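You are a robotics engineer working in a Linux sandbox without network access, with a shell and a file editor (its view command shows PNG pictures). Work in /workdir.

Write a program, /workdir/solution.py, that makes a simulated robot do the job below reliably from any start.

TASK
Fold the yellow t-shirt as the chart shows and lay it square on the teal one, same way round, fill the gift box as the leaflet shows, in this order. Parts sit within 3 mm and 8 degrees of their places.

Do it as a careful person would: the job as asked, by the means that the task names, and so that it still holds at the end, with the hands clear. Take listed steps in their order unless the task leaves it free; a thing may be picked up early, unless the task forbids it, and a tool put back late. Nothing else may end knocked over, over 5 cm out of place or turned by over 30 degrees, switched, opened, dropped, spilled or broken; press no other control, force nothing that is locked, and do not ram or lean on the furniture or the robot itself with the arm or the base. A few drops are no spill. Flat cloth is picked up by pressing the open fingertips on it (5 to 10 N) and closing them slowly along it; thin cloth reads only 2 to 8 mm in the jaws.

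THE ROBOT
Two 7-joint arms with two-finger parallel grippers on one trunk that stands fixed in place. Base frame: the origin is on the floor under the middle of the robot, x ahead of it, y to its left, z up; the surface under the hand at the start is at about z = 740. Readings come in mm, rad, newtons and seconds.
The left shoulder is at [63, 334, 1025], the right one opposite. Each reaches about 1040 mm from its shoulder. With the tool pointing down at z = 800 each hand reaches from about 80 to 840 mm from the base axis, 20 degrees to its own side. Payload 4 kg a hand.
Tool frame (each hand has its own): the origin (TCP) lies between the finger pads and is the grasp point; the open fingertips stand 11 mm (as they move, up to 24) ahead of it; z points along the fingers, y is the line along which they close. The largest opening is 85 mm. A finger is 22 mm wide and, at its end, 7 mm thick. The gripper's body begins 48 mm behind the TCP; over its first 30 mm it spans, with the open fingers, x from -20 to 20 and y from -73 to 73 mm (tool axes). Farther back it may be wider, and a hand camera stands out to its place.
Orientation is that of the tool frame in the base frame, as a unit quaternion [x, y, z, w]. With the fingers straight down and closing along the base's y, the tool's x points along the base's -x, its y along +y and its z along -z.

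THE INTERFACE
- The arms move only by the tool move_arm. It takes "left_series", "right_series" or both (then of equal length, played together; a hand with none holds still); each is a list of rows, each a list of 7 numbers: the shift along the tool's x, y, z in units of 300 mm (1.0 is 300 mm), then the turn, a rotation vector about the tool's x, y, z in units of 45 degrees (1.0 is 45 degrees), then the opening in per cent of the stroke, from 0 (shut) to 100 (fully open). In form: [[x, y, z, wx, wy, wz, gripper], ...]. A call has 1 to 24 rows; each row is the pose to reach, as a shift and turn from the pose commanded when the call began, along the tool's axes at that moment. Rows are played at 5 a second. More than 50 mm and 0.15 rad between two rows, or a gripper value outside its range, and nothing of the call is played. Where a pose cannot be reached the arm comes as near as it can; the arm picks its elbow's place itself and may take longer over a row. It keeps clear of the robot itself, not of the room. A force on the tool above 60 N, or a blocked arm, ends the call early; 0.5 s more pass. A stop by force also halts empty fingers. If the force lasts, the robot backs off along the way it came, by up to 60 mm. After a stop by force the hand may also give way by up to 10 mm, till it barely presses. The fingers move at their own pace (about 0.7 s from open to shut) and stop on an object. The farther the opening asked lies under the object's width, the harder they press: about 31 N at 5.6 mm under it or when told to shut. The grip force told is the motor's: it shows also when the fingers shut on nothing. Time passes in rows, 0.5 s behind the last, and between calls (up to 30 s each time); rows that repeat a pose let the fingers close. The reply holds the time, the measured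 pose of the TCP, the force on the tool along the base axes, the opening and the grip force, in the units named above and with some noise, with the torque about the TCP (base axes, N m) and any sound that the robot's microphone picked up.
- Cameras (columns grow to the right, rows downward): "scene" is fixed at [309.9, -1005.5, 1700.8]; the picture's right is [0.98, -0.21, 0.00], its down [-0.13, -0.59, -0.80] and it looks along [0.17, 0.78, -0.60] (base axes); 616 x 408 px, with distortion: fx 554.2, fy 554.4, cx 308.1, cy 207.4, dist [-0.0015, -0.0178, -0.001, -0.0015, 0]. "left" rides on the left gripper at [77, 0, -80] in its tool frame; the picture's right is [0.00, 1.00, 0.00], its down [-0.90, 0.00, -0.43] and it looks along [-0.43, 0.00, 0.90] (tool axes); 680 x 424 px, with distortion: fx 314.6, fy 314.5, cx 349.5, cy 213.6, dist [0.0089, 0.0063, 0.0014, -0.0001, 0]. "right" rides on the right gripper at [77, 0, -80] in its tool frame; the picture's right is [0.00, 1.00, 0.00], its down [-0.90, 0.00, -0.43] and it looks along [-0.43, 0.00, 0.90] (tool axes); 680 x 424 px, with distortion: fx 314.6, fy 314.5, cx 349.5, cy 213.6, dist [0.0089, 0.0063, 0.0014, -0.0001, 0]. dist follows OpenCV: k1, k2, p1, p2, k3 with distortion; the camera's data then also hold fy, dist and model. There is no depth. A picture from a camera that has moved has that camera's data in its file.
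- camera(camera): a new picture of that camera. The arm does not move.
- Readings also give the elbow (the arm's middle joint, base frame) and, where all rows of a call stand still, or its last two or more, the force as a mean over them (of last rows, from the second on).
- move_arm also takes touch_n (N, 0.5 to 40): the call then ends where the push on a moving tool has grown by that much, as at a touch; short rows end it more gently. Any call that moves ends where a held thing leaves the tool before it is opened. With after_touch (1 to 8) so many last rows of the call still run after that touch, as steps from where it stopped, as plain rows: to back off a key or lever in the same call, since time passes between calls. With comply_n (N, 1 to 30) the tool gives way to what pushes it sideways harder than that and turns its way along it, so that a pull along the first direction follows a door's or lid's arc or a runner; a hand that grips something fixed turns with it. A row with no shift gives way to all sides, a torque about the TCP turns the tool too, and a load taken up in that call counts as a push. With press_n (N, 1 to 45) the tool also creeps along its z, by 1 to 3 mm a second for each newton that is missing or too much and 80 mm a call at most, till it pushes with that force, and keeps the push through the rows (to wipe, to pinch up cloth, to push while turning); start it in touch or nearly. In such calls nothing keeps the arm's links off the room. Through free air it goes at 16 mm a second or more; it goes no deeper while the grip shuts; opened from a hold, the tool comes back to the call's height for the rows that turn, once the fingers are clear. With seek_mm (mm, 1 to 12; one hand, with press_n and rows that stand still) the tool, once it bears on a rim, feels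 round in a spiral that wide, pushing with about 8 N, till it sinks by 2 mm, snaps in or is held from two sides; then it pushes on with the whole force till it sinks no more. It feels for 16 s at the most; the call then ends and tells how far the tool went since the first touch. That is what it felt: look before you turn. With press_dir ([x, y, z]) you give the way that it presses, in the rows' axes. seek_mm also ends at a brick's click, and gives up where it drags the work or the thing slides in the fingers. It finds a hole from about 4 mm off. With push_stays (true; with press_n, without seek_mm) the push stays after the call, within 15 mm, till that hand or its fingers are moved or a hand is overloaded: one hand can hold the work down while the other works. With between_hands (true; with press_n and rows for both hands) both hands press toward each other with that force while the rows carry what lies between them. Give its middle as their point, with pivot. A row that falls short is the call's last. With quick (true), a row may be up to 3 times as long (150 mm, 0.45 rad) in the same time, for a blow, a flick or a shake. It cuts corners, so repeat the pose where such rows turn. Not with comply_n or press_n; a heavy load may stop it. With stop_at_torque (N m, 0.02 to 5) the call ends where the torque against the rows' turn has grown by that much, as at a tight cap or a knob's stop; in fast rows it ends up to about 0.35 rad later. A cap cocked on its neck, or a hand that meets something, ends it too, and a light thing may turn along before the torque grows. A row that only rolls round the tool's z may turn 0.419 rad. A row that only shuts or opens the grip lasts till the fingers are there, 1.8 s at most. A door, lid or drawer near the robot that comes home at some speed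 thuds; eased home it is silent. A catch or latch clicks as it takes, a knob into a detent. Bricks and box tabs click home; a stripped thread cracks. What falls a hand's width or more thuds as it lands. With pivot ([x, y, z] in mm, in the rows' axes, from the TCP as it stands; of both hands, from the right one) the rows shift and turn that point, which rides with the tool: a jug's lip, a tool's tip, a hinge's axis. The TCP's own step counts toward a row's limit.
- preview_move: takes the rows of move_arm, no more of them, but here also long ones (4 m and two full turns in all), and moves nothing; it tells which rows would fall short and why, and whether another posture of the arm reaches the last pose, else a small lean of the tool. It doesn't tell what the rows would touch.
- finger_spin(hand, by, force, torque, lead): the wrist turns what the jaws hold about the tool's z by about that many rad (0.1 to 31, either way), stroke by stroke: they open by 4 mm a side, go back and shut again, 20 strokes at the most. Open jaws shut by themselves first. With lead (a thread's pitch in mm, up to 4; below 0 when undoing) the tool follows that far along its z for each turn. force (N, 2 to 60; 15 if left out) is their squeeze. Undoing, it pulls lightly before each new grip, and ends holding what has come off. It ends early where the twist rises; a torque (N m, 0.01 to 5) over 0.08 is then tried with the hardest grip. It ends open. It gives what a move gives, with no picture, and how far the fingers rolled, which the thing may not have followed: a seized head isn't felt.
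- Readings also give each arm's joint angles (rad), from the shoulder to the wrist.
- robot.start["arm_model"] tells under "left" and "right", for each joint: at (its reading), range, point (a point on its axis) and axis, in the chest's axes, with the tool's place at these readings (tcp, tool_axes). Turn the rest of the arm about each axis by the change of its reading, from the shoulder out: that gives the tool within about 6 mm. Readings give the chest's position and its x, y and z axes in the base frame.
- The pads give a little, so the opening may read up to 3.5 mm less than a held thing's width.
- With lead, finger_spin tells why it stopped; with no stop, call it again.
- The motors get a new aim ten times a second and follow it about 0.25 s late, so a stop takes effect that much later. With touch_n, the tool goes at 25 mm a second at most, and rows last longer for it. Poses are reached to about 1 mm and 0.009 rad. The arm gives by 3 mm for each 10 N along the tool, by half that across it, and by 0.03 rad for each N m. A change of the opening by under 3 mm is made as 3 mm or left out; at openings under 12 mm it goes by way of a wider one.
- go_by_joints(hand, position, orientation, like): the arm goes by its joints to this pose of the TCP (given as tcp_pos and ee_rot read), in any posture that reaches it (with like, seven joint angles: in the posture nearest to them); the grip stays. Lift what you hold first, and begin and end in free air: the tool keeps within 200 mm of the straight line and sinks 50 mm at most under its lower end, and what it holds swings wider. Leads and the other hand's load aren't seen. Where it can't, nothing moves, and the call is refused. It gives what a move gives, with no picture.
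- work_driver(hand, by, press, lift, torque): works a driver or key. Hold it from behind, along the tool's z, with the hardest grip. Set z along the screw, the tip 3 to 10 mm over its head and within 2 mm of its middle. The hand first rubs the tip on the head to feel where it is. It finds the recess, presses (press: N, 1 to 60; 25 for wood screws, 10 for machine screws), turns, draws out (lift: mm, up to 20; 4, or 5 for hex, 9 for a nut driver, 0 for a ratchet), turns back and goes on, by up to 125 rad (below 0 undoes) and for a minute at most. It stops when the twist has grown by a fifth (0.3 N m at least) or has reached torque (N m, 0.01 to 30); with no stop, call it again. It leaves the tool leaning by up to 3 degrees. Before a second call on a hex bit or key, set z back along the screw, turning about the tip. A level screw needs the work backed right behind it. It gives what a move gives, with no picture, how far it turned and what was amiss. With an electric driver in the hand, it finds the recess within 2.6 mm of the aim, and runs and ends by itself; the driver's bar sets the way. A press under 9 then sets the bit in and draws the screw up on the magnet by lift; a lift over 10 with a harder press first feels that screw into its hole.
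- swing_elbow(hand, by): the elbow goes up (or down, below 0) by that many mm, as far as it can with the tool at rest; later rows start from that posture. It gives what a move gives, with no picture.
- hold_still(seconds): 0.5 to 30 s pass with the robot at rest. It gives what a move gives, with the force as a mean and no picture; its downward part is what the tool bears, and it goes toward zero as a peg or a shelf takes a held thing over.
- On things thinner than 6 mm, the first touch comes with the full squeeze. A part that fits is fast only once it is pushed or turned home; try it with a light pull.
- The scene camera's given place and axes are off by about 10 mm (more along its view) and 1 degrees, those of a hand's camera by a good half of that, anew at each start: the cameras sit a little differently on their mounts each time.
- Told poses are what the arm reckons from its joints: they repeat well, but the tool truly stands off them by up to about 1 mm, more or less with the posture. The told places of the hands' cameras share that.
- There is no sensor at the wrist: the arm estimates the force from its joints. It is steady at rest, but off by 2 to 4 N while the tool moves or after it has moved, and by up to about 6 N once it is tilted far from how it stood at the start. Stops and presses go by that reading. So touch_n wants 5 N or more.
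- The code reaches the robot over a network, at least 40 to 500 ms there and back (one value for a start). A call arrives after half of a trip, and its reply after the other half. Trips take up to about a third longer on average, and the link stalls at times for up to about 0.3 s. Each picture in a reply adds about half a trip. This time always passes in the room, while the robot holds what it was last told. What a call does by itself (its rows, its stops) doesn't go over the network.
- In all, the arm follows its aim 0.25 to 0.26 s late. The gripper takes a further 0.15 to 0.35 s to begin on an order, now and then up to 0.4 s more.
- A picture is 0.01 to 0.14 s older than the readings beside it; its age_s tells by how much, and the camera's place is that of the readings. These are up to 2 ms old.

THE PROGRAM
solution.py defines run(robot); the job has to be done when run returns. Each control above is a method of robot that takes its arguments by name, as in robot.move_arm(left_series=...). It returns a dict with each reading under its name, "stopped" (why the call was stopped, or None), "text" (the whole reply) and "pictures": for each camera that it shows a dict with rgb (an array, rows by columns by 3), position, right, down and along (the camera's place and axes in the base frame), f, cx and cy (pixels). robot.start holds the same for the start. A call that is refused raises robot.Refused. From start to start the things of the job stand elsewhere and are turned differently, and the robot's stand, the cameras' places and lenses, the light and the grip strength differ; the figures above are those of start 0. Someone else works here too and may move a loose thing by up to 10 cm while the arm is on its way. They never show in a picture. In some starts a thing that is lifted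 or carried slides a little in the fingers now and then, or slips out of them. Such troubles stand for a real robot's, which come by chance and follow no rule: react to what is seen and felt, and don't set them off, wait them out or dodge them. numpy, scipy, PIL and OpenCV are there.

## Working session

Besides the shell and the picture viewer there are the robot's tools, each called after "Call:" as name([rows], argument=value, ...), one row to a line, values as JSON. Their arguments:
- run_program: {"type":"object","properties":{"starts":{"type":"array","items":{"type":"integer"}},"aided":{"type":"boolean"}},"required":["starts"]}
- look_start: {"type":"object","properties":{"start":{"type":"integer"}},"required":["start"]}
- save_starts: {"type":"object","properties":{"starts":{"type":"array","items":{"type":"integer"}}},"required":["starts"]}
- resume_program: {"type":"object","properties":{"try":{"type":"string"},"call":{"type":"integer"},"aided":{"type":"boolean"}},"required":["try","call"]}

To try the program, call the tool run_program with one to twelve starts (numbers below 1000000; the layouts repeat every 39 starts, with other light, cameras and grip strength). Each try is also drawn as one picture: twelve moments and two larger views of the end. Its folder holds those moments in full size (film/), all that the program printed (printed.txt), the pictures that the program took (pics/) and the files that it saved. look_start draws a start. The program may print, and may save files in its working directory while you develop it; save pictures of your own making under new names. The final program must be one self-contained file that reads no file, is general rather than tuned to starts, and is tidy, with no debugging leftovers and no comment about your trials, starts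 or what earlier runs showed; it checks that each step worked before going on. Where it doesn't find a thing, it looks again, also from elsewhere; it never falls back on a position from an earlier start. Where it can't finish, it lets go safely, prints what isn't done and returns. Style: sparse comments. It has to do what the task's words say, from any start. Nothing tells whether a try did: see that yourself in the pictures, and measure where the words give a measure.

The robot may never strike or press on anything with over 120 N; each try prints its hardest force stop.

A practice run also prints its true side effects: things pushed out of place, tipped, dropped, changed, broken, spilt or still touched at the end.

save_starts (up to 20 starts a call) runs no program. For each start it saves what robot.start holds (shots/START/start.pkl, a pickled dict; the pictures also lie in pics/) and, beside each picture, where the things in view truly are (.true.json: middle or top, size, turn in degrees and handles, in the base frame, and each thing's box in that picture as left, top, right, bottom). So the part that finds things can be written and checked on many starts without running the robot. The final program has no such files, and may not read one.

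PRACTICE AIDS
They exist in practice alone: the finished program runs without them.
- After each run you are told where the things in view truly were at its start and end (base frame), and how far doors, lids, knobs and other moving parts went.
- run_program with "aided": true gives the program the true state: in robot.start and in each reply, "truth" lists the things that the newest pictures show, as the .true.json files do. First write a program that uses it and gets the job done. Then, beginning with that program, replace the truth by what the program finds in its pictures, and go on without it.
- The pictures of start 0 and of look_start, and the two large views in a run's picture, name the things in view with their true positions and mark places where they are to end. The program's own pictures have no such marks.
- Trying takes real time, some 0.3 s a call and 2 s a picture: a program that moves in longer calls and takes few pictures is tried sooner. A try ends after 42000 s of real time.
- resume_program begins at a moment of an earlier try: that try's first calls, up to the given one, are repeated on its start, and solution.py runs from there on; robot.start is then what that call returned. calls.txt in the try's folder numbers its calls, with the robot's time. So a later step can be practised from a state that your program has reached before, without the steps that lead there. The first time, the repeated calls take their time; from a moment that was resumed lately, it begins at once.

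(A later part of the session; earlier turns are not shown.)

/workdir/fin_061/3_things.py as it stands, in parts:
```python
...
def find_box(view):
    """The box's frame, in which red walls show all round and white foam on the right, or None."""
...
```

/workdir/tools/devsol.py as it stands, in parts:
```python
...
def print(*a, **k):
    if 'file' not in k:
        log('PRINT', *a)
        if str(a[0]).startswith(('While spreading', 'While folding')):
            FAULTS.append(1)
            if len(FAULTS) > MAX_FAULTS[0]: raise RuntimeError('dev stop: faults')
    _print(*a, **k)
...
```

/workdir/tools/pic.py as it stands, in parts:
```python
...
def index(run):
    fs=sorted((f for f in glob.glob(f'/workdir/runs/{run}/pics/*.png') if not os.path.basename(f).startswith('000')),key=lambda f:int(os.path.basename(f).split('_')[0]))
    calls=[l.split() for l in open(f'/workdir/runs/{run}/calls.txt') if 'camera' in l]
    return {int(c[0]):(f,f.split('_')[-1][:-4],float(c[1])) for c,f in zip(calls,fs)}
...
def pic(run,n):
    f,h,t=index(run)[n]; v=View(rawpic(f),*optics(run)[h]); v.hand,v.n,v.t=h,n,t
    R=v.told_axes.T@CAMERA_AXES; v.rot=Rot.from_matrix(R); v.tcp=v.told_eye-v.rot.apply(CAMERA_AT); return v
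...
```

View /workdir/view/a.png

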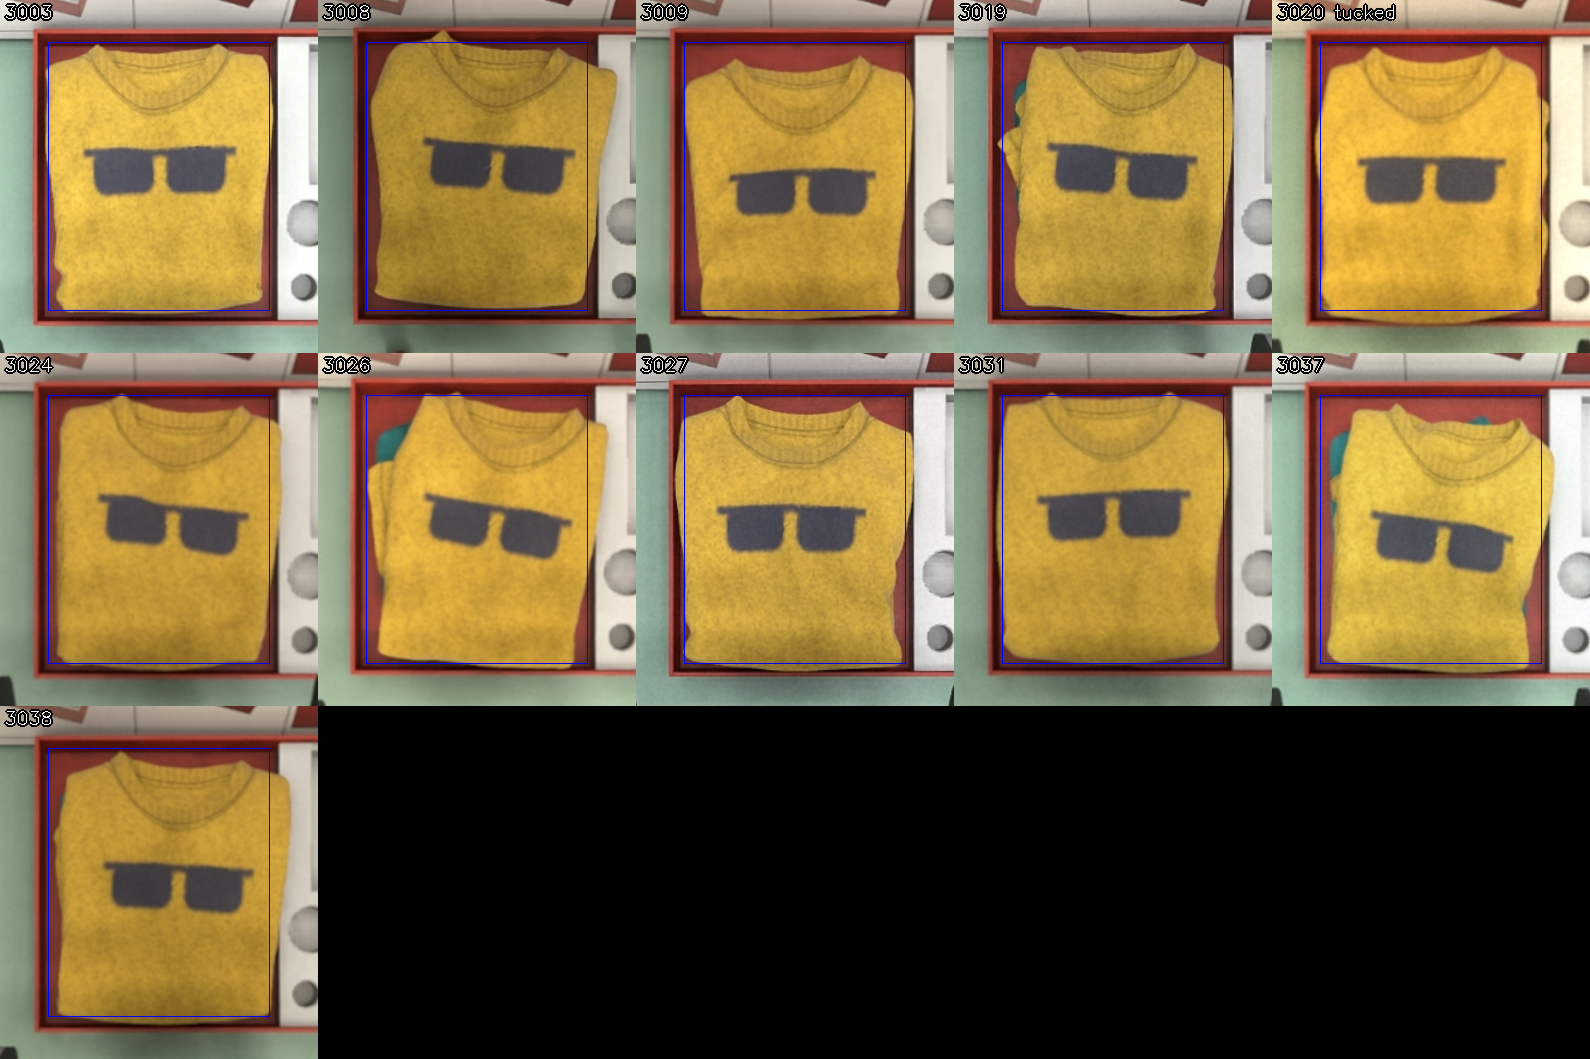

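```bash
cd /workdir; cat tools/final2.py; cat tools/pic.py; cat tools/ov2.py; ls -la --time-style=full-iso runs/061_start*/printed.txt; ls runs/061_start3032
```

```text
exec(open('/workdir/tools/pic.py').read().split("\nif __name__")[0])
ims=[];lab=[]
for run in sorted(sum([glob.glob('/workdir/runs/%s*'%a) for a in sys.argv[1:]],[])):
    run=os.path.basename(run); I=index(run); P={n:json.load(open(f[:-4]+'.json'))['position'] for n,(f,h,t) in I.items()}
    ns=[n for n in I if I[n][1]=='right' and 1120<P[n][2]<1136 and abs(json.load(open(I[n][0][:-4]+'.json'))['along'][2])>0.9]
    if not ns: print(run,'none'); continue
    bs=[b for n in [m for m in I if P[m][2]>1372 and m<ns[-1]][2:][-4:] for b in [find_box(pic(run,n))] if b]
    box=Frame(np.median([b.origin for b in bs],0),np.median([b.yaw for b in bs])); c=box.point(-3,55,0)
    o=Outline(pic(run,ns[-1]),c,box.yaw,780); top=o.view
    print(run,len(ns),'L',[round(o.side(1,s,6)) for s in (-85,-40,0,40,70)],'R',[round(o.side(-1,s,6)) for s in (-85,-40,0,40,70)],'near',[round(o.end(-1,t,8)) for t in (60,0,-60)],'far',[round(o.end(1,t,8)) for t in (70,0,-70)],'box',o.edge.min(0),o.edge.max(0),'size',np.ptp(o.edge,axis=0),'over',overhang(o))
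    S,T=np.mgrid[150:-150:-0.85,135:-135:-0.85]
    im=top.sample(top.rgb,o.point(S,T,780)).copy(); cv2.rectangle(im,(int(41/.85),int(36/.85)),(int(229/.85),int(264/.85)),(0,0,255),1)
    ims.append(im); lab.append(run.split('start')[1]+(' tucked' if len(ns)>1 else ''))
show(ims,5,lab,1.0)
exec(open('/workdir/tools/cap.py').read().split("import os\nif __name__")[0])
import json,functools
def rawpic(f):
    p=json.load(open(f[:-4]+'.json')); p['rgb']=cv2.imread(f)[:,:,::-1].copy(); return p
@functools.lru_cache(None)
def index(run):
    fs=sorted((f for f in glob.glob(f'/workdir/runs/{run}/pics/*.png') if not os.path.basename(f).startswith('000')),key=lambda f:int(os.path.basename(f).split('_')[0]))
    calls=[l.split() for l in open(f'/workdir/runs/{run}/calls.txt') if 'camera' in l]
    return {int(c[0]):(f,f.split('_')[-1][:-4],float(c[1])) for c,f in zip(calls,fs)}
@functools.lru_cache(None)
def optics(run):
    o={}
    for h in HANDS:
        t=[rawpic(f'/workdir/runs/{run}/pics/000_{h}.png')]+[rawpic(f) for f,hh,_ in list(index(run).values())[:4] if hh==h]
        v=View(t[0]); R=Rot.from_matrix(v.told_axes.T@CAMERA_AXES)
        o[h]=mount_error(t,Pose(v.told_eye-R.apply(CAMERA_AT),R)),colour_cast(View(t[-1]))
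    pickle.dump(o,open(f'/workdir/runs/{run}/optics.pkl','wb')) if os.access(f'/workdir/runs/{run}',os.W_OK) else None
    os.makedirs('/workdir/data/optics',exist_ok=True); pickle.dump(o,open(f'/workdir/data/optics/{run}.pkl','wb'))
    return o
def pic(run,n):
    f,h,t=index(run)[n]; v=View(rawpic(f),*optics(run)[h]); v.hand,v.n,v.t=h,n,t
    R=v.told_axes.T@CAMERA_AXES; v.rot=Rot.from_matrix(R); v.tcp=v.told_eye-v.rot.apply(CAMERA_AT); return v
def label(v):
    y,s=posture(v.hand,v.tcp,v.rot); return '%d %s t%d %s y%d l%d'%(v.n,v.hand[0],v.t,v.tcp.round().astype(int).tolist(),y,round(math.degrees(np.linalg.norm(s))))
if __name__=='__main__' and len(sys.argv)>3:
    run,cols,scale=sys.argv[1],int(sys.argv[2]),float(sys.argv[3]); ns=[]
    for a in sys.argv[4:]:
        lo,hi=(a.split('-')*2)[:2]; ns+=[n for n in index(run) if int(lo)<=n<=int(hi)]
    vs=[pic(run,n) for n in ns]
    if scale: show([v.rgb for v in vs],cols,[label(v) for v in vs],scale)
    else: print(' | '.join(label(v) for v in vs))
exec(open('/workdir/tools/pic.py').read().split("\nif __name__")[0])
ims=[];lab=[]
for run in sys.argv[1:]:
    I=index(run); ns=list(I)
    for i,n in enumerate(ns[:-1]):
        if I[n][1]!='left' or I[ns[i+1]][1]!='left' or i<5: continue
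        p=json.load(open(I[n][0][:-4]+'.json'))
        if not 1365<p['position'][2]<1375: continue
        v=pic(run,n); w=pic(run,ns[i+1]); f=Frame((v.eye[0]-10,v.eye[1]),0); S,T=np.mgrid[300:-300:-2.4,330:-330:-2.4]
        im=v.sample(v.rgb,f.point(S,T,745)).copy()
        if w.tcp[2]<850:
            s,t=f.local(w.tcp); cv2.circle(im,(int((330-t)/2.4),int((300-s)/2.4)),4,(255,0,0),1)
        if w.tcp[2]>1200: break
        if w.tcp[2]>900:
            f=Frame(w.on_plane([w.K[:2,2]-(0,55)],745)[0],0); im=w.sample(w.rgb,f.point(S/2,T/2,745)).copy(); s,t=f.local(pic(run,ns[i+2]).tcp); cv2.circle(im,(int((330-2*t)/2.4),int((300-2*s)/2.4)),4,(255,0,0),1)
        ims.append(im); lab.append(run.split('start')[1]+' %d'%n)
show(ims,8,lab,0.75)
-rw-r--r-- 1 agent agent  133 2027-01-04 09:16:35.527667912 +0000 runs/061_start3003/printed.txt
-rw-r--r-- 1 agent agent    6 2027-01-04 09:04:35.141800692 +0000 runs/061_start3008/printed.txt
-rw-r--r-- 1 agent agent  133 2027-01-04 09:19:50.630829030 +0000 runs/061_start3009/printed.txt
-rw-r--r-- 1 agent agent   88 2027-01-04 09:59:40.843458580 +0000 runs/061_start3019/printed.txt
-rw-r--r-- 1 agent agent  133 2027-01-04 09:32:48.699682981 +0000 runs/061_start3020/printed.txt
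-rw-r--r-- 1 agent agent    6 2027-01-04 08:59:02.129815647 +0000 runs/061_start3024/printed.txt
-rw-r--r-- 1 agent agent  263 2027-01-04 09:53:18.521669406 +0000 runs/061_start3026/printed.txt
-rw-r--r-- 1 agent agent  261 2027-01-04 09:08:56.193788969 +0000 runs/061_start3027/printed.txt
-rw-r--r-- 1 agent agent    6 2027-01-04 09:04:32.041800831 +0000 runs/061_start3031/printed.txt
-rw-r--r-- 1 agent agent 2494 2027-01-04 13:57:25.498166770 +0000 runs/061_start3032/printed.txt
-rw-r--r-- 1 agent agent    6 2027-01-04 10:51:00.235277941 +0000 runs/061_start3037/printed.txt
-rw-r--r-- 1 agent agent    6 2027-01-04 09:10:41.933784220 +0000 runs/061_start3038/printed.txt
calls.txt
film
film.png
pics
printed.txt
solution.py
```

```bash
cd /workdir; rm -f view/a.png; python3 tools/pic.py 061_start3032 4 0 1-330 | tr '|' '\n' | awk '{printf "%s |", $0} END {print ""}'; sed -n 1,12p runs/061_start3032/calls.txt; grep -v -E "camera|move_arm *$" runs/061_start3032/calls.txt | head -120 | tr '\n' ';'
```

```text
2 l t10 [471, 164, 1273] y0 l28  | 4 r t19 [470, -165, 1273] y0 l28  | 6 l t21 [521, 163, 1276] y0 l22  | 8 r t22 [520, -165, 1275] y0 l23  | 10 l t24 [521, 163, 1276] y0 l23  | 11 r t24 [520, -165, 1276] y0 l23  | 13 l t26 [520, 185, 1276] y0 l23  | 14 r t26 [520, -144, 1276] y0 l23  | 17 l t34 [532, 232, 879] y-75 l0  | 21 l t41 [534, 233, 798] y-76 l0  | 31 l t57 [521, 184, 1276] y0 l23  | 32 r t58 [520, -144, 1276] y0 l23  | 36 r t70 [540, 71, 880] y92 l0  | 42 r t80 [541, 69, 875] y92 l0  | 44 r t81 [499, 67, 876] y92 l0  | 48 r t87 [499, 67, 779] y92 l0  | 59 l t107 [521, 184, 1275] y0 l23  | 60 r t107 [521, -145, 1272] y0 l22  | 62 l t111 [486, 331, 1270] y0 l17  | 64 l t114 [620, 476, 979] y0 l19  | 67 l t117 [600, 505, 811] y-3 l0  | 76 r t136 [449, 211, 1096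] y-44 l52  | 78 r t139 [504, 156, 1096] y-18 l52  | 80 r t141 [582, 133, 1095] y9 l52  | 95 l t174 [486, 331, 1270] y0 l17  | 98 l t178 [609, 191, 812] y-91 l0  | 107 r t199 [449, 211, 1100] y-45 l52  | 109 r t202 [505, 157, 1101] y-17 l52  | 111 r t204 [583, 133, 1101] y10 l52  | 125 l t239 [487, 331, 1269] y0 l17  | 128 l t244 [661, 493, 812] y-59 l0  | 129 r t244 [661, 188, 814] y60 l20  | 147 l t292 [486, 331, 1270] y0 l17  | 150 l t297 [735, 178, 811] y0 l0  | 151 r t297 [413, 99, 811] y0 l0  | 168 l t332 [486, 331, 1270] y0 l17  | 171 l t337 [439, 542, 811] y-1 l0  | 172 r t338 [468, 113, 811] y-1 l0  | 185 l t364 [486, 331, 1270] y0 l18  | 188 l t369 [662, 436, 811] y-64 l0  | 189 r t369 [638, 147, 814] y55 l12  | 195 l t388 [486, 330, 1269] y0 l17  | 198 l t393 [661, 438, 813] y-59 l0  | 199 r t394 [639, 175, 813] y60 l16  | 211 l t424 [486, 331, 1270] y0 l18  | 213 l t426 [453, 327, 1270] y0 l18  | 216 l t432 [731, 459, 813] y-3 l36  | 217 r t432 [404, 501, 811] y56 l40  | 223 l t451 [724, 359, 795] y-3 l36  | 224 r t451 [405, 410, 793] y56 l40  | 226 l t453 [723, 334, 794] y-3 l36  | 227 r t453 [404, 381, 793] y56 l40  | 229 l t455 [723, 321, 794] y-3 l36  | 230 r t455 [404, 381, 793] y56 l40  | 236 l t464 [453, 326, 1270] y0 l18  | 239 l t469 [724, 169, 813] y-3 l12  | 240 r t469 [419, 143, 813] y-3 l12  | 246 l t479 [730, 271, 793] y-3 l12  | 247 r t479 [422, 278, 792] y-3 l38  | 252 l t486 [453, 326, 1270] y0 l17  | 255 l t492 [520, 182, 1275] y0 l22  | 256 r t492 [520, -146, 1276] y0 l23  | 259 r t501 [454, 13, 880] y40 l0  | 263 r t508 [453, 12, 802] y40 l0  | 273 l t524 [520, 347, 1275] y0 l23  | 274 r t524 [520, -58, 1277] y0 l24  | 276 l t529 [487, 217, 1273] y0 l26  | 277 r t529 [487, -110, 1273] y0 l26  | 279 l t535 [486, 448, 1270] y0 l18  | 282 l t539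 [321, 393, 811] y-27 l0  | 290 r t557 [449, 211, 1100] y-44 l52  | 292 r t560 [505, 156, 1100] y-17 l52  | 294 r t562 [582, 134, 1100] y10 l52  | 310 l t606 [487, 449, 1270] y0 l17  | 312 l t609 [509, 374, 978] y0 l19  | 315 l t612 [716, 338, 810] y-11 l0  | 330 l t653 [486, 448, 1270] y0 l17 |
1 9.8 s go_by_joints
2 10.0 s camera
3 19.5 s go_by_joints
4 19.7 s camera
5 20.9 s move_arm
6 21.1 s camera
7 22.2 s move_arm
8 22.4 s camera
9 24.1 s move_arm
10 24.3 s camera
11 24.6 s camera
12 25.8 s move_arm
1 9.8 s go_by_joints;3 19.5 s go_by_joints;34 66.7 s go_by_joints;58 107.0 s go_by_joints;65 115.1 s preview_move;93 171.7 s go_by_joints;94 173.9 s go_by_joints;96 174.7 s preview_move;126 240.1 s preview_move;148 293.8 s preview_move;169 333.9 s preview_move;186 365.6 s preview_move;196 389.8 s preview_move;214 427.6 s preview_move;235 464.3 s go_by_joints;237 465.4 s preview_move;280 536.1 s preview_move;301 584.6 s go_by_joints;308 603.6 s go_by_joints;309 606.2 s go_by_joints;313 609.9 s preview_move;333 656.5 s preview_move;360 717.9 s go_by_joints;364 721.4 s preview_move;378 753.4 s preview_move;405 810.1 s go_by_joints;409 814.4 s preview_move;419 829.5 s preview_move;435 857.2 s preview_move;464 925.4 s go_by_joints;465 928.4 s go_by_joints;467 929.0 s preview_move;494 990.4 s go_by_joints;495 993.1 s go_by_joints;499 996.8 s preview_move;527 1057.0 s go_by_joints;529 1057.7 s preview_move;556 1113.1 s go_by_joints;557 1116.0 s go_by_joints;559 1116.7 s preview_move;625 1234.1 s go_by_joints;632 1250.4 s go_by_joints;633 1252.9 s go_by_joints;637 1256.6 s preview_move;665 1314.7 s go_by_joints;667 1315.5 s preview_move;734 1439.2 s go_by_joints;741 1457.0 s go_by_joints;742 1459.5 s go_by_joints;744 1460.3 s preview_move;771 1517.4 s go_by_joints;775 1520.9 s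 preview_move;841 1649.3 s go_by_joints;850 1667.7 s go_by_joints;859 1682.4 s preview_move;876 1711.8 s preview_move;893 1739.5 s preview_move;911 1768.1 s preview_move;940 1836.6 s go_by_joints;943 1839.7 s preview_move;958 1869.1 s go_by_joints;962 1872.9 s preview_move;971 1886.2 s preview_move;980 1899.4 s preview_move;989 1912.8 s preview_move;998 1925.9 s preview_move;1027 1992.0 s go_by_joints;1030 1995.0 s preview_move;1048 2024.5 s preview_move;1075 2086.3 s go_by_joints;1076 2089.4 s go_by_joints;1079 2092.5 s preview_move;1097 2122.8 s preview_move;1163 2242.6 s go_by_joints;1170 2258.1 s go_by_joints;1174 2261.5 s preview_move;1233 2368.0 s go_by_joints;1237 2371.6 s preview_move;1259 2421.2 s go_by_joints;1268 2440.5 s go_by_joints;
```

```bash
cd /workdir; rm -f view/a.png; python3 tools/pic.py 061_start3032 3 0.75 59 60 211 213 236 252 255 256 273 274 279 310
```

```text
(no output)
```

View /workdir/view/a.png

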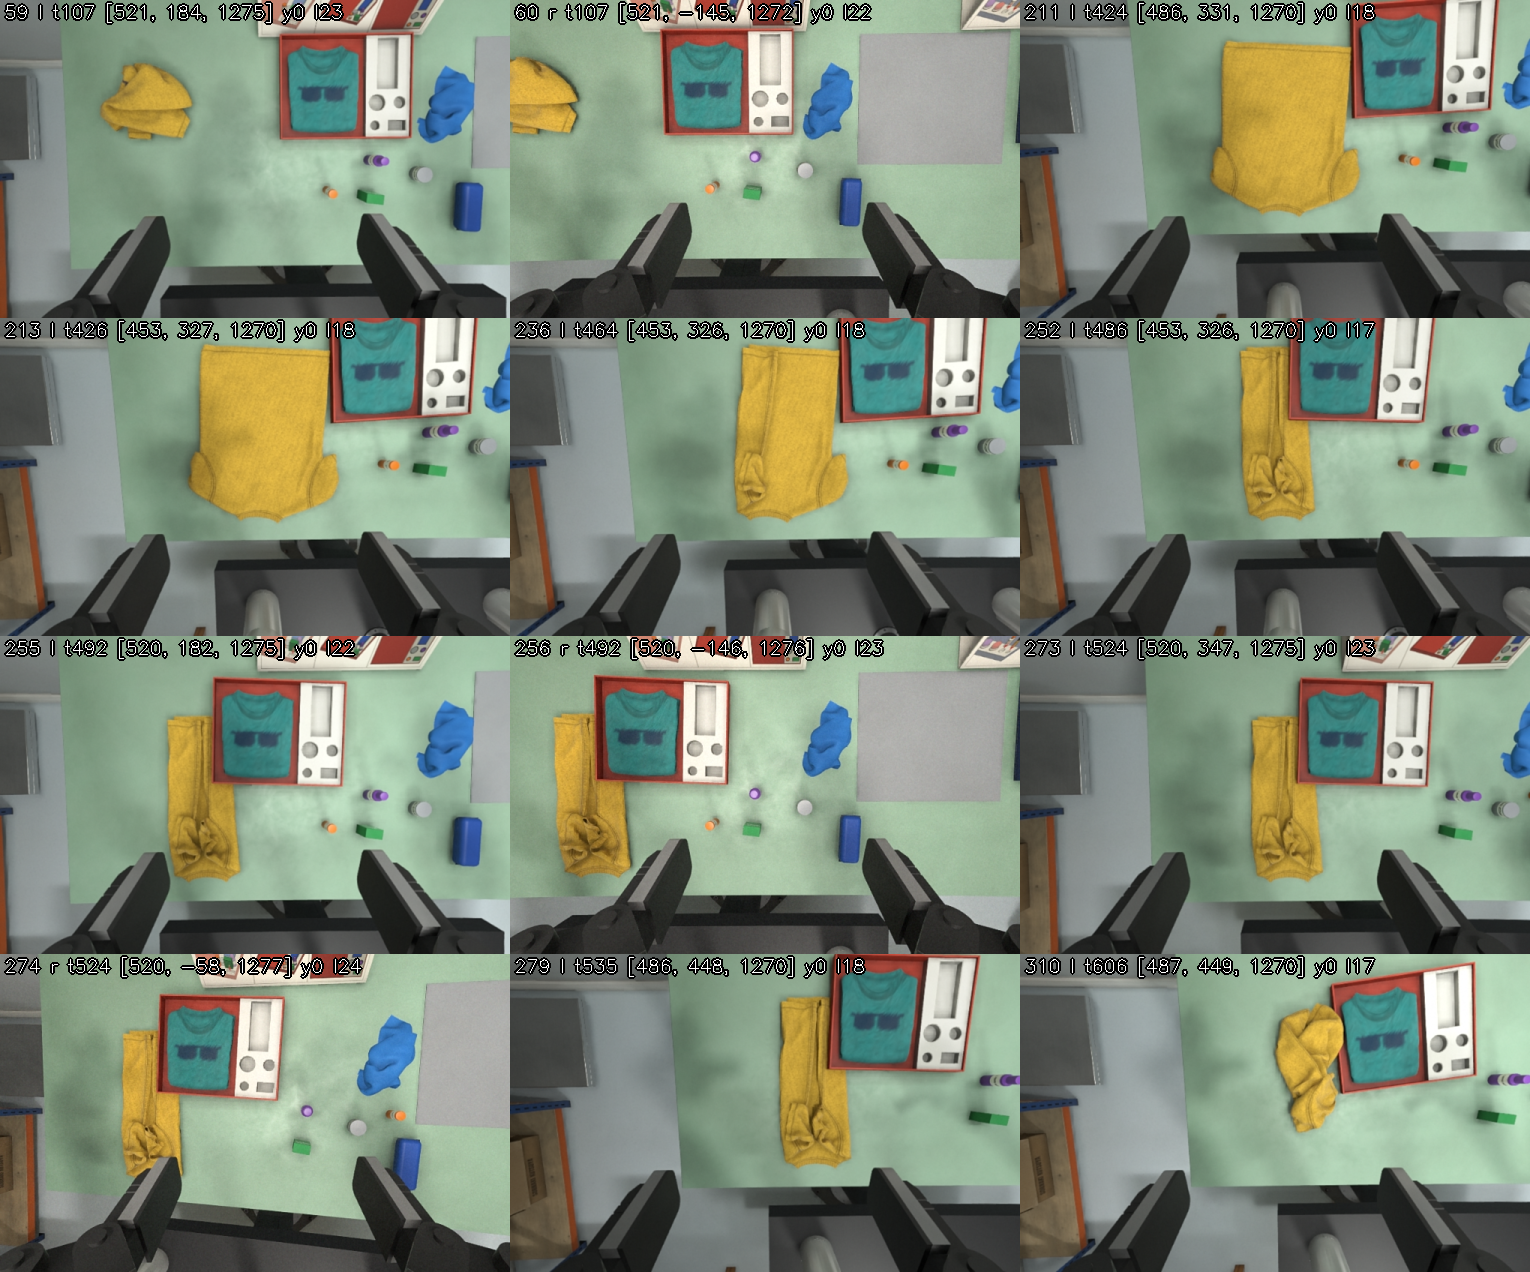

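```bash
cd /workdir; cat fin/1_geometry.py fin/2_vision.py; sed -n 1,130p fin/3_things.py
```

```text
"""Folds the yellow t-shirt onto the teal one, then fills the gift box. Lengths are in mm, angles in degrees."""
import itertools
import math
from collections import namedtuple

import cv2
import numpy as np
from scipy.ndimage import map_coordinates, uniform_filter1d
from scipy.optimize import least_squares, minimize
from scipy.spatial import cKDTree
from scipy.spatial.transform import Rotation as Rot

HANDS = ("left", "right")
SIDE = {"left": 1, "right": -1}
TABLE = 740.0
UPPER_ARM, FOREARM, WRIST = 421.0, 314.0, 310.0
CAMERA_AT = np.array([76.5, 0, -80.6])
CAMERA_AXES = np.array([[0, 1, 0], [-0.9026, 0, -0.4305], [-0.4305, 0, 0.9026]])
UP = np.array([0, 0, 1.0])
Pose = namedtuple("Pose", "p rot")


class Fault(Exception):
    """A step did not go as planned."""


class Missed(Fault):
    """A grip on the shirt failed before anything was moved, so the step can be tried again."""


# Geometry

def vec(*values):
    return np.array(values, float)


def at(xy, z):
    return vec(xy[0], xy[1], z)


def unit(v):
    return np.asarray(v, float) / np.linalg.norm(v)


def bearing(v):
    return math.degrees(math.atan2(v[1], v[0]))


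def heading(angle):
    return vec(math.cos(math.radians(angle)), math.sin(math.radians(angle)), 0)


def wrap(angle, period=360):
    return (angle + period / 2) % period - period / 2


def turned(angle):
    return Rot.from_euler("z", angle, degrees=True)


class Frame:
    """A frame on the table: s runs along the bearing yaw, t to its left."""

    def __init__(self, origin, yaw):
        self.origin, self.yaw = at(origin, 0), yaw
        self.along, self.left = heading(yaw), heading(yaw + 90)

    def point(self, s, t, z):
        return self.origin + np.multiply.outer(s, self.along) + np.multiply.outer(t, self.left) + np.multiply.outer(z, UP)

    def local(self, points):
        return (points - self.origin) @ np.array([self.along, self.left]).T


def shoulder(hand):
    return vec(60, 330 * SIDE[hand], 1025)


def outward(hand, p):
    return bearing(p - shoulder(hand))


def down(yaw, lean=0.0, toward=None):
    """Fingers down with the camera on the side yaw, leant so that the tips swing toward a bearing (yaw if none)."""
    axis = heading((yaw if toward is None else toward) - 90)
    return Rot.from_rotvec(math.radians(lean) * axis) * Rot.from_euler("zx", [-yaw, 180], degrees=True)


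def pitched(rot, angle):
    return Rot.from_euler("y", -angle, degrees=True) * rot


def posture(hand, p, rot):
    """Yaw, counted without passing the end of the wrist's travel, and the rotation vector of the lean."""
    z = rot.apply(UP)
    swing = vec(z[1], -z[0], 0) * math.acos(np.clip(-z[2], -1, 1)) / max(math.hypot(z[0], z[1]), 1e-9)
    out = outward(hand, p)
    return out + wrap(bearing((Rot.from_rotvec(-swing) * rot).apply([1, 0, 0])) - out), swing


def between(hand, start, end, n):
    """n poses on the straight way from one pose to another."""
    (yaw0, swing0), (yaw1, swing1) = posture(hand, *start[:2]), posture(hand, *end[:2])
    return [(start[0] + (end[0] - start[0]) * f, Rot.from_rotvec(swing0 + (swing1 - swing0) * f) * down(yaw0 + (yaw1 - yaw0) * f))
            for f in np.arange(1, n + 1) / n]


def gaze(eye, target, yaw=0.0):
    """Pose that puts the hand's camera at eye and the target in the part of its picture that the fingers leave free."""
    along = unit(target - eye)
    right = unit(np.cross(along, heading(yaw) + 0.3 * UP))
    rot = Rot.from_matrix(np.array([right, np.cross(along, right), along]).T @ CAMERA_AXES) * Rot.from_euler("y", -10, degrees=True)
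    return eye - rot.apply(CAMERA_AT), rot


def tips(p, rot):
    """Pose that brings the lowest edge of the shut fingertips to p."""
    x, y = np.clip(rot.as_matrix()[2, :2] / 0.15, -1, 1)
    return p - rot.apply([-11 * x, -7 * y, 24]), rot


def reaches(hand, p, rot):
    return 255 < np.linalg.norm(p - rot.apply(WRIST * UP) - shoulder(hand)) < 712


def planar_joints(hand, p, lean):
    """Shoulder, elbow and wrist angles (rad) with the elbow up and the tool leant away from the shoulder."""
    d, lean = p - shoulder(hand), math.radians(lean)
    u, v = math.hypot(d[0], d[1]) - WRIST * math.sin(lean), d[2] + WRIST * math.cos(lean)
    elbow = math.acos(np.clip((u * u + v * v - UPPER_ARM ** 2 - FOREARM ** 2) / (2 * UPPER_ARM * FOREARM), -1, 1))
    upper = math.atan2(u, v) - math.atan2(FOREARM * math.sin(elbow), UPPER_ARM + FOREARM * math.cos(elbow))
    return upper, elbow, math.pi - lean - upper - elbow


def easy(hand, p, yaw):
    """The most upright orientation in which the hand reaches p with ease."""
    for lean in sorted(range(-40, 110, 2), key=abs):
        _, elbow, wrist = planar_joints(hand, p, lean)
        if 0.5 < elbow < 2.35 and abs(wrist) < 1.85:
            return down(yaw, lean, outward(hand, p))
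    raise Fault("a place is out of reach")


def eased(hand, p, rot):
    """The pose, pitched forward or back as little as brings it within reach."""
    for pitch in sorted(range(-30, 62, 2), key=abs):
        if reaches(hand, p, pitched(rot, pitch)):
            return p, pitched(rot, pitch)
    return p, easy(hand, p, posture(hand, p, rot)[0])


def links(hand, p, rot):
    """Points along the arm with its elbow up, and the arm's radius at each."""
    top, wrist = shoulder(hand), p - rot.apply(WRIST * UP)
    d, u = min(np.linalg.norm(wrist - top), UPPER_ARM + FOREARM), unit(wrist - top)
    ahead = (d * d + UPPER_ARM ** 2 - FOREARM ** 2) / (2 * d)
    elbow = top + u * ahead + unit(UP - u * u[2]) * math.sqrt(max(UPPER_ARM ** 2 - ahead ** 2, 0))
    arm = [np.linspace(top, elbow, 9), np.linspace(elbow, wrist, 7), np.linspace(wrist, p - rot.apply(110 * UP), 5)]
    gripper = p + rot.apply([(0, 40, -60), (0, -40, -60), (75, 25, -85), (75, -25, -85), (0, 0, 0)])
    return np.vstack(arm + [gripper]), np.repeat([55, 45, 25], [16, 5, 5])


def gap(left, right):
    """Clearance between the arms in these two poses."""
    (a, radius_a), (b, radius_b) = links("left", *left[:2]), links("right", *right[:2])
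    return (np.linalg.norm(a[:, None] - b, axis=2) - radius_a[:, None] - radius_b).min()


# Pictures

YELLOW, RED = (-76, 13), (-12, 16)  # hue and its tolerance
TABLE_TINT = vec(-0.13, -0.13)


def ramp(x, zero, one):
    return np.clip((x - zero) / (one - zero), 0, 1).astype(np.float32)


def blobs(mask, least):
    """Masks of the connected patches of at least this many pixels, the largest first."""
    _, labels, stats, _ = cv2.connectedComponentsWithStats(mask.astype(np.uint8))
    areas = stats[1:, cv2.CC_STAT_AREA]
    return [labels == k + 1 for k in np.argsort(-areas) if areas[k] >= least]


def morph(mask, operation, size):
    return cv2.morphologyEx(mask.astype(np.uint8), operation, cv2.getStructuringElement(cv2.MORPH_ELLIPSE, (size, size)))


class View:
    """A picture with its camera. mount corrects the camera's told place, cast its colours."""

    def __init__(self, picture, mount=np.zeros(6), cast=np.zeros(2)):
        self.rgb = np.ascontiguousarray(picture["rgb"])
        self.told_eye = np.array(picture["position"], float)
        self.told_axes = np.array([picture["right"], picture["down"], picture["along"]], float)
        self.correct(mount)
        self.K = np.array([[picture["f"], 0, picture["cx"]], [0, picture.get("fy", picture["f"]), picture["cy"]], [0, 0, 1.0]])
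        self.dist = np.array(picture.get("dist", np.zeros(5)), float)
        self.grey = cv2.cvtColor(self.rgb, cv2.COLOR_RGB2GRAY).astype(np.float32)
        light = np.log(cv2.GaussianBlur(self.rgb.astype(np.float32), (0, 0), 0.8) + 4)
        self.tint = (light[..., ::2] - light[..., 1:2] - cast).astype(np.float32)

    def correct(self, mount):
        self.eye = self.told_eye + mount[3:] @ self.told_axes
        self.axes = Rot.from_rotvec(mount[:3]).as_matrix().T @ self.told_axes
        return self

    def project(self, points):
        c = (np.asarray(points, float) - self.eye) @ self.axes.T
        z = np.where(c[..., 2] > 1, c[..., 2], np.nan)
        x, y = c[..., 0] / z, c[..., 1] / z
        r2 = np.where(x * x + y * y < 3.5, x * x + y * y, np.nan)
        k1, k2, p1, p2, k3 = self.dist
        gain = 1 + r2 * (k1 + r2 * (k2 + r2 * k3))
        u = x * gain + 2 * p1 * x * y + p2 * (r2 + 2 * x * x)
        v = y * gain + p1 * (r2 + 2 * y * y) + 2 * p2 * x * y
        return np.nan_to_num(np.stack([u, v], -1) * self.K.diagonal()[:2] + self.K[:2, 2], nan=-1e4)

    def rays(self, pixels):
        flat = cv2.undistortPoints(np.asarray(pixels, float).reshape(-1, 1, 2), self.K, self.dist).reshape(-1, 2)
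        return np.c_[flat, np.ones(len(flat))] @ self.axes

    def on_plane(self, pixels, z):
        d = self.rays(pixels)
        return self.eye + d * ((z - self.eye[2]) / d[:, 2])[:, None]

    def sample(self, image, points):
        """The image's values at a grid of points in space; 0 outside the picture."""
        uv = self.project(points).astype(np.float32)
        return cv2.remap(image, uv[..., 0], uv[..., 1], cv2.INTER_LINEAR)

    def colour(self, hue, tolerance):
        """How well each pixel matches a strong colour, from 0 to 1."""
        strength, angle = cv2.cartToPolar(self.tint[..., 0].copy(), self.tint[..., 1].copy(), angleInDegrees=True)
        return ramp(strength, 0.3, 0.5) * ramp(np.abs(wrap(angle - hue)), tolerance + 3, tolerance - 3)

    def neutral(self):
        tint = cv2.GaussianBlur(self.tint, (0, 0), 0.8)
        return ramp(tint.sum(2), -0.19, -0.09) * ramp(np.linalg.norm(tint, axis=2), 0.26, 0.18)

    def warmth(self):
        return cv2.GaussianBlur(self.tint[..., 0] - self.tint[..., 1], (0, 0), 1)

    def metal(self):
        return cv2.morphologyEx(self.neutral() * ramp(self.warmth(), 0.045, 0.025), cv2.MORPH_OPEN, np.ones((3, 3)))

    def detail(self):
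        light = np.log(self.grey + 10)
        return cv2.GaussianBlur(light, (0, 0), 1.2) - cv2.GaussianBlur(light, (0, 0), 4)

    def table(self):
        return ramp(np.linalg.norm(cv2.GaussianBlur(self.tint, (0, 0), 1.2) - TABLE_TINT, axis=2), 0.14, 0.08)

    def clear(self):
        """1 where the open fingers leave the view free."""
        mask = np.ones(self.grey.shape, np.float32)
        for k in (1, -1):
            shape = vec((100, 35), (175, 35), (360, 190), (360, 230), (125, 230), (100, 100)) * (k, 1) + self.K[:2, 2]
            cv2.fillPoly(mask, [shape.astype(np.int32)], 0)
        return mask


def colour_cast(view):
    """The camera's colour cast, from a picture that mostly shows the table."""
    tints = view.tint[20:280:2, 120:560:2].reshape(-1, 2)
    middle = vec(-0.15, -0.16)
    for reach in (0.15, 0.08, 0.05):
        middle = np.median(tints[np.argsort(np.linalg.norm(tints - middle, axis=1))[:int(reach * 4 * len(tints))]], 0)
    return middle - TABLE_TINT


def edge_near(image, spots, across, reach):
    """Where the image rises most steeply along each direction within reach of its spot, and by how much a pixel."""
    steps = np.arange(-reach - 0.5, reach + 0.51, 0.1)
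    where = spots[:, None] + across[:, None] * steps[:, None]
    profile = map_coordinates(image, [where[..., 1], where[..., 0]], order=3, mode="nearest")
    rise = profile[:, 10:] - profile[:, :-10]
    return spots + across * steps[5:-5][rise.argmax(1)][:, None], rise.max(1)


def edge_normals(spots, along, bright):
    across = (along - spots)[:, ::-1] * (1, -1)
    return across * (np.sign(np.sum(across * (bright - spots), 1)) / (np.linalg.norm(across, axis=1) + 1e-9))[:, None]


def mount_error(pictures, pose):
    """How a hand's camera sits off its told mount, from the edges of the open finger pads. pose goes with the first picture."""
    view, grey = View(pictures[0]), np.mean([View(picture).grey for picture in pictures], 0)
    view.told_eye, view.told_axes = pose.rot.inv().apply(view.told_eye - pose.p), CAMERA_AXES
    edges = (((6, 42.5, 11), (-5, 42.5, 11), (0, 0, 1), 10), ((-11.1, 42.5, 4), (-11.1, 42.5, -20), (-1, 0, 0), 14),
             ((11, 48.9, -4), (11, 48.9, -24), (0, -1, 0), 12), ((11, 44.8, -26.5), (11, 48, -26.5), (0, 0, 1), 6))
    spots, along, bright = np.array([np.array([p, p + unit(np.subtract(b, a)), p + n]) * (1, k, 1) for k in (1, -1)
                                     for a, b, n, count in edges for p in np.linspace(a, b, count)]).transpose(1, 0, 2)

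    def seen(mount, points=spots):
        return view.correct(mount).project(points)

    mount = np.zeros(6)
    across = edge_normals(seen(mount), seen(mount, along), seen(mount, bright))
    gy, gx = np.gradient(cv2.GaussianBlur(np.log(grey + 20), (0, 0), 2))
    steps = np.arange(-12, 12.1, 0.75)
    shifts = np.array(list(itertools.product(steps, steps, 2 * steps)))
    c = (spots - view.told_eye) @ CAMERA_AXES.T - shifts[:, None]
    u, v = (np.rint(c[..., i] / c[..., 2] * view.K[i, i] + view.K[i, 2]).astype(int).clip(0, grey.shape[1 - i] - 1) for i in (0, 1))
    mount[3:] = shifts[np.minimum(gx[v, u] * across[:, 0] + gy[v, u] * across[:, 1], 0.1).sum(1).argmax()]
    sharp, spread = cv2.GaussianBlur(grey, (0, 0), 0.8), vec(0.007, 0.007, 0.007, 4, 4, 8)
    for reach in (4, 2.5, 2):
        hits, rise = edge_near(sharp, seen(mount), across, reach)
        mount = least_squares(lambda m: np.r_[np.sum((seen(m) - hits) * across, 1) * (rise > 2), 0.15 * m / spread],
                              mount, loss="cauchy", f_scale=0.3, x_scale=spread).x
    return mount


# The box and its parts

def block(x, y, z, radius=0.0):
    corners = np.array(list(itertools.product((-1, 1), repeat=3)), float)
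    if not radius:
        return corners * vec(x, y, z) / 2
    ball = np.array([unit(v) for v in itertools.product((0, 1), repeat=3) if any(v)]) * radius
    return (corners[:, None] * (vec(x, y, z) / 2 - radius + ball)).reshape(-1, 3)


def drum(diameter, low, high):
    return np.array([heading(a) * diameter / 2 + z * UP for z in (low, high) for a in range(0, 360, 15)])


# In a part's own frame the jaws close along y. pocket and yaw are in the box's frame; hold is the fingertips' height.
Part = namedtuple("Part", "name colour size solids label round pocket yaw hold squeeze")
PARTS = (
    Part("glasses case", (122, 14), (125, 50, 38), [block(124, 49, 38, 13)], [], False, (57.7, -106.6), 0, 22, 6),
    Part("strap tin", None, (40, 40, 34), [drum(40, 14, 17)], [], True, (-39.9, -80.8), 0, 21.5, 6),
    Part("mist bottle", (59, 22), (28, 28, 86), [drum(27.5, -43, -13), drum(27.5, 11, 17), drum(19, 17, 43)],
         [drum(27.5, -13, 11)], True, (-39.9, -137.5), 0, 40, 5),
    Part("wipes box", (214, 15), (24, 42, 60), [block(24, 42, 60)], [], False, (-97.6, -131.5), 0, 36, 2.2),
    Part("sun stick", (-46, 19), (22, 22, 62), [drum(22, -31, -2), drum(22, 23, 31)], [drum(22, -2, 23)], True, (-97.6, -75.9), 90, 38, 5),
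)
BOX_SIZE, FLOOR, FOAM, RIM, TEAL_TOP = (262, 332), TABLE + 4, TABLE + 23.2, TABLE + 28, TABLE + 25


def standing(pose):
    return pose.rot.apply(UP)[2] > 0.9


def squat(part):
    return part.size[0] > 2 * part.size[2]


def height(part, rot):
    return abs(rot.apply(part.size)[2])


def part_mask(view, part):
    return view.colour(*part.colour) if part.colour else view.metal()


def silhouette(view, part, pose):
    """The part's colour as it would cover the picture: a window of the picture and the cover in it."""
    solids = [(pose.p + pose.rot.apply(solid), shade) for group, shade in ((part.solids, 255), (part.label, 0)) for solid in group]
    solids.sort(key=lambda entry: -np.linalg.norm(entry[0].mean(0) - view.eye))
    hulls = [cv2.convexHull(view.project(solid).astype(np.float32))[:, 0] for solid, _ in solids]
    size = np.array(view.grey.shape[::-1])
    low = np.clip(np.vstack(hulls).min(0) - 8, 0, size - 1).astype(int)
    high = np.clip(np.vstack(hulls).max(0) + 9, low + 1, size).astype(int)
    cover = np.zeros((high - low)[::-1], np.uint8)
    for hull, (_, shade) in zip(hulls, solids):
        inset = hull - 0.6 * np.sign(hull - hull.mean(0))
        cv2.fillConvexPoly(cover, np.rint((inset - low) * 16).astype(np.int32), shade, cv2.LINE_AA, 4)
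    return np.s_[low[1]:high[1], low[0]:high[0]], cover / np.float32(255)


def match(view, mask, part, pose):
    """How well the part in this pose explains the mask, from 0 to 1."""
    window, cover = silhouette(view, part, pose)
    shared = float(np.sum(cover * mask[window]))
    return shared / (cover.sum() + mask[window].sum() - shared + 1e-6)


def fit_part(view, mask, part, place, start, steps):
    """The pose place(x) in which the part covers the mask best, and how well."""
    def misfit(x):
        window, cover = silhouette(view, part, place(x))
        return -float(np.sum(cover * (mask[window] - 0.3)))

    simplex = np.vstack([start, start + np.diag(steps)])
    pose = place(minimize(misfit, start, method="Nelder-Mead", options={"initial_simplex": simplex, "xatol": 0.05, "fatol": 0.5}).x)
    return pose, match(view, mask, part, pose)


def guises(view, part):
    """The ways in which the part can rest, upright first, each with the shape that shows of it and the mask that shows it."""
    mask, lying = part_mask(view, part), Rot.from_euler("y", 90, degrees=True)
    yield Rot.identity(), part, mask
    if not part.round:
        yield Rot.from_euler("x", 90, degrees=True), part, mask
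    if not part.colour and view.eye[2] > TABLE + 400:
        yield lying, part._replace(solids=[drum(37, -17, 17)]), view.neutral()
    elif not part.colour:
        yield lying, part._replace(solids=[drum(37, -8, 8)]), mask
    elif not squat(part):
        yield lying, part, mask


def label_up(view, part, pose):
    """The lying part's pose with its upper end where the label shows. Of the tin only the bare half has been fitted."""
    label, off = (view.rgb.min(2), 0) if part.colour else (view.neutral() * view.warmth(), 9)
    face, across, axis = pose.rot.as_matrix().T
    middle = pose.p + face * np.sign(face @ (view.eye - pose.p)) * part.size[0] / 2
    band = np.multiply.outer(np.linspace(3, 11, 9) + off, axis)[:, None] + np.multiply.outer(np.linspace(-7, 7, 15), across)
    upper, lower = (np.percentile(view.sample(label, middle + k * band), 85) for k in (1, -1))
    rot = turned(180) * pose.rot if lower > 1.1 * upper and not part.label else pose.rot
    return Pose(pose.p + rot.apply(off * UP), rot)


def printed(view, blob):
    """Whether a grey patch is the shirt's dark print rather than the tin."""
    cloth = (morph(blob, cv2.MORPH_DILATE, 21) > 0) & (view.colour(*YELLOW) > 0.5)
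    return cloth.sum() > 50 and np.median(view.grey[blob]) < 0.65 * np.median(view.grey[cloth])


def candidates(view, mask, shape, rest, support):
    """For each patch of the mask that is about the right size, the poses in which the shape fits it and how well."""
    joined = morph(mask > 0.5, cv2.MORPH_CLOSE, 2 * int((5500 if shape.label else 600) / (view.eye[2] - TABLE)) + 3)
    for blob in blobs(joined, 25):
        pixel = np.argwhere(blob).mean(0)[::-1]
        floor = support(view.on_plane(pixel, TABLE + shape.size[2] / 2)[0])
        if floor is None or not shape.colour and printed(view, blob):
            continue
        z = floor + height(shape, rest) / 2
        middle = view.on_plane(pixel, z)[0, :2]

        def place(x):
            return Pose(at(x, z), turned(x[2]) * rest if len(x) > 2 else rest)

        if 0.3 < blob.sum() / (silhouette(view, shape, place(middle))[1].sum() + 1) < 4:
            yaws = range(0, 360 if shape.label else 180, 60)
            for start in [middle] if shape.round and standing(place(middle)) else [np.r_[middle, yaw] for yaw in yaws]:
                yield fit_part(view, mask, shape, place, start, (4, 4, 20)[:len(start)])


def find_part(view, part, support):
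```

```bash
cd /workdir; rm -f view/a.png; python3 tools/pic.py 061_start3032 3 0.75 95 125 147 150 151 168 185 195 211 239 246 247; cat > tools/t60.py <<'EOF'
exec(open('/workdir/tools/pic.py').read().split("\nif __name__")[0])
for run in sorted(sum([glob.glob('/workdir/runs/%s*'%a) for a in sys.argv[1:]],[])):
    run=os.path.basename(run); I=index(run); out=[]; last=None
    for n,(f,h,t) in I.items():
        p=json.load(open(f[:-4]+'.json'))['position']
        if p[2]>1360 and n<420:
            b=find_box(pic(run,n))
            if b and (last is None or np.linalg.norm(b.origin-last)>7):
                out.append('%d%s:(%d,%d,%.0f)'%(n,h[0],*b.origin[:2],b.yaw)); last=b.origin
    print(run,' '.join(out),flush=True)
EOF
python3 tools/t60.py 061_start3032
```

```text
061_start3032 2l:(720,-29,0) 195l:(698,-4,3) 252l:(689,138,-1) 310l:(654,147,7) 330l:(658,171,7) 375l:(667,170,5)
```

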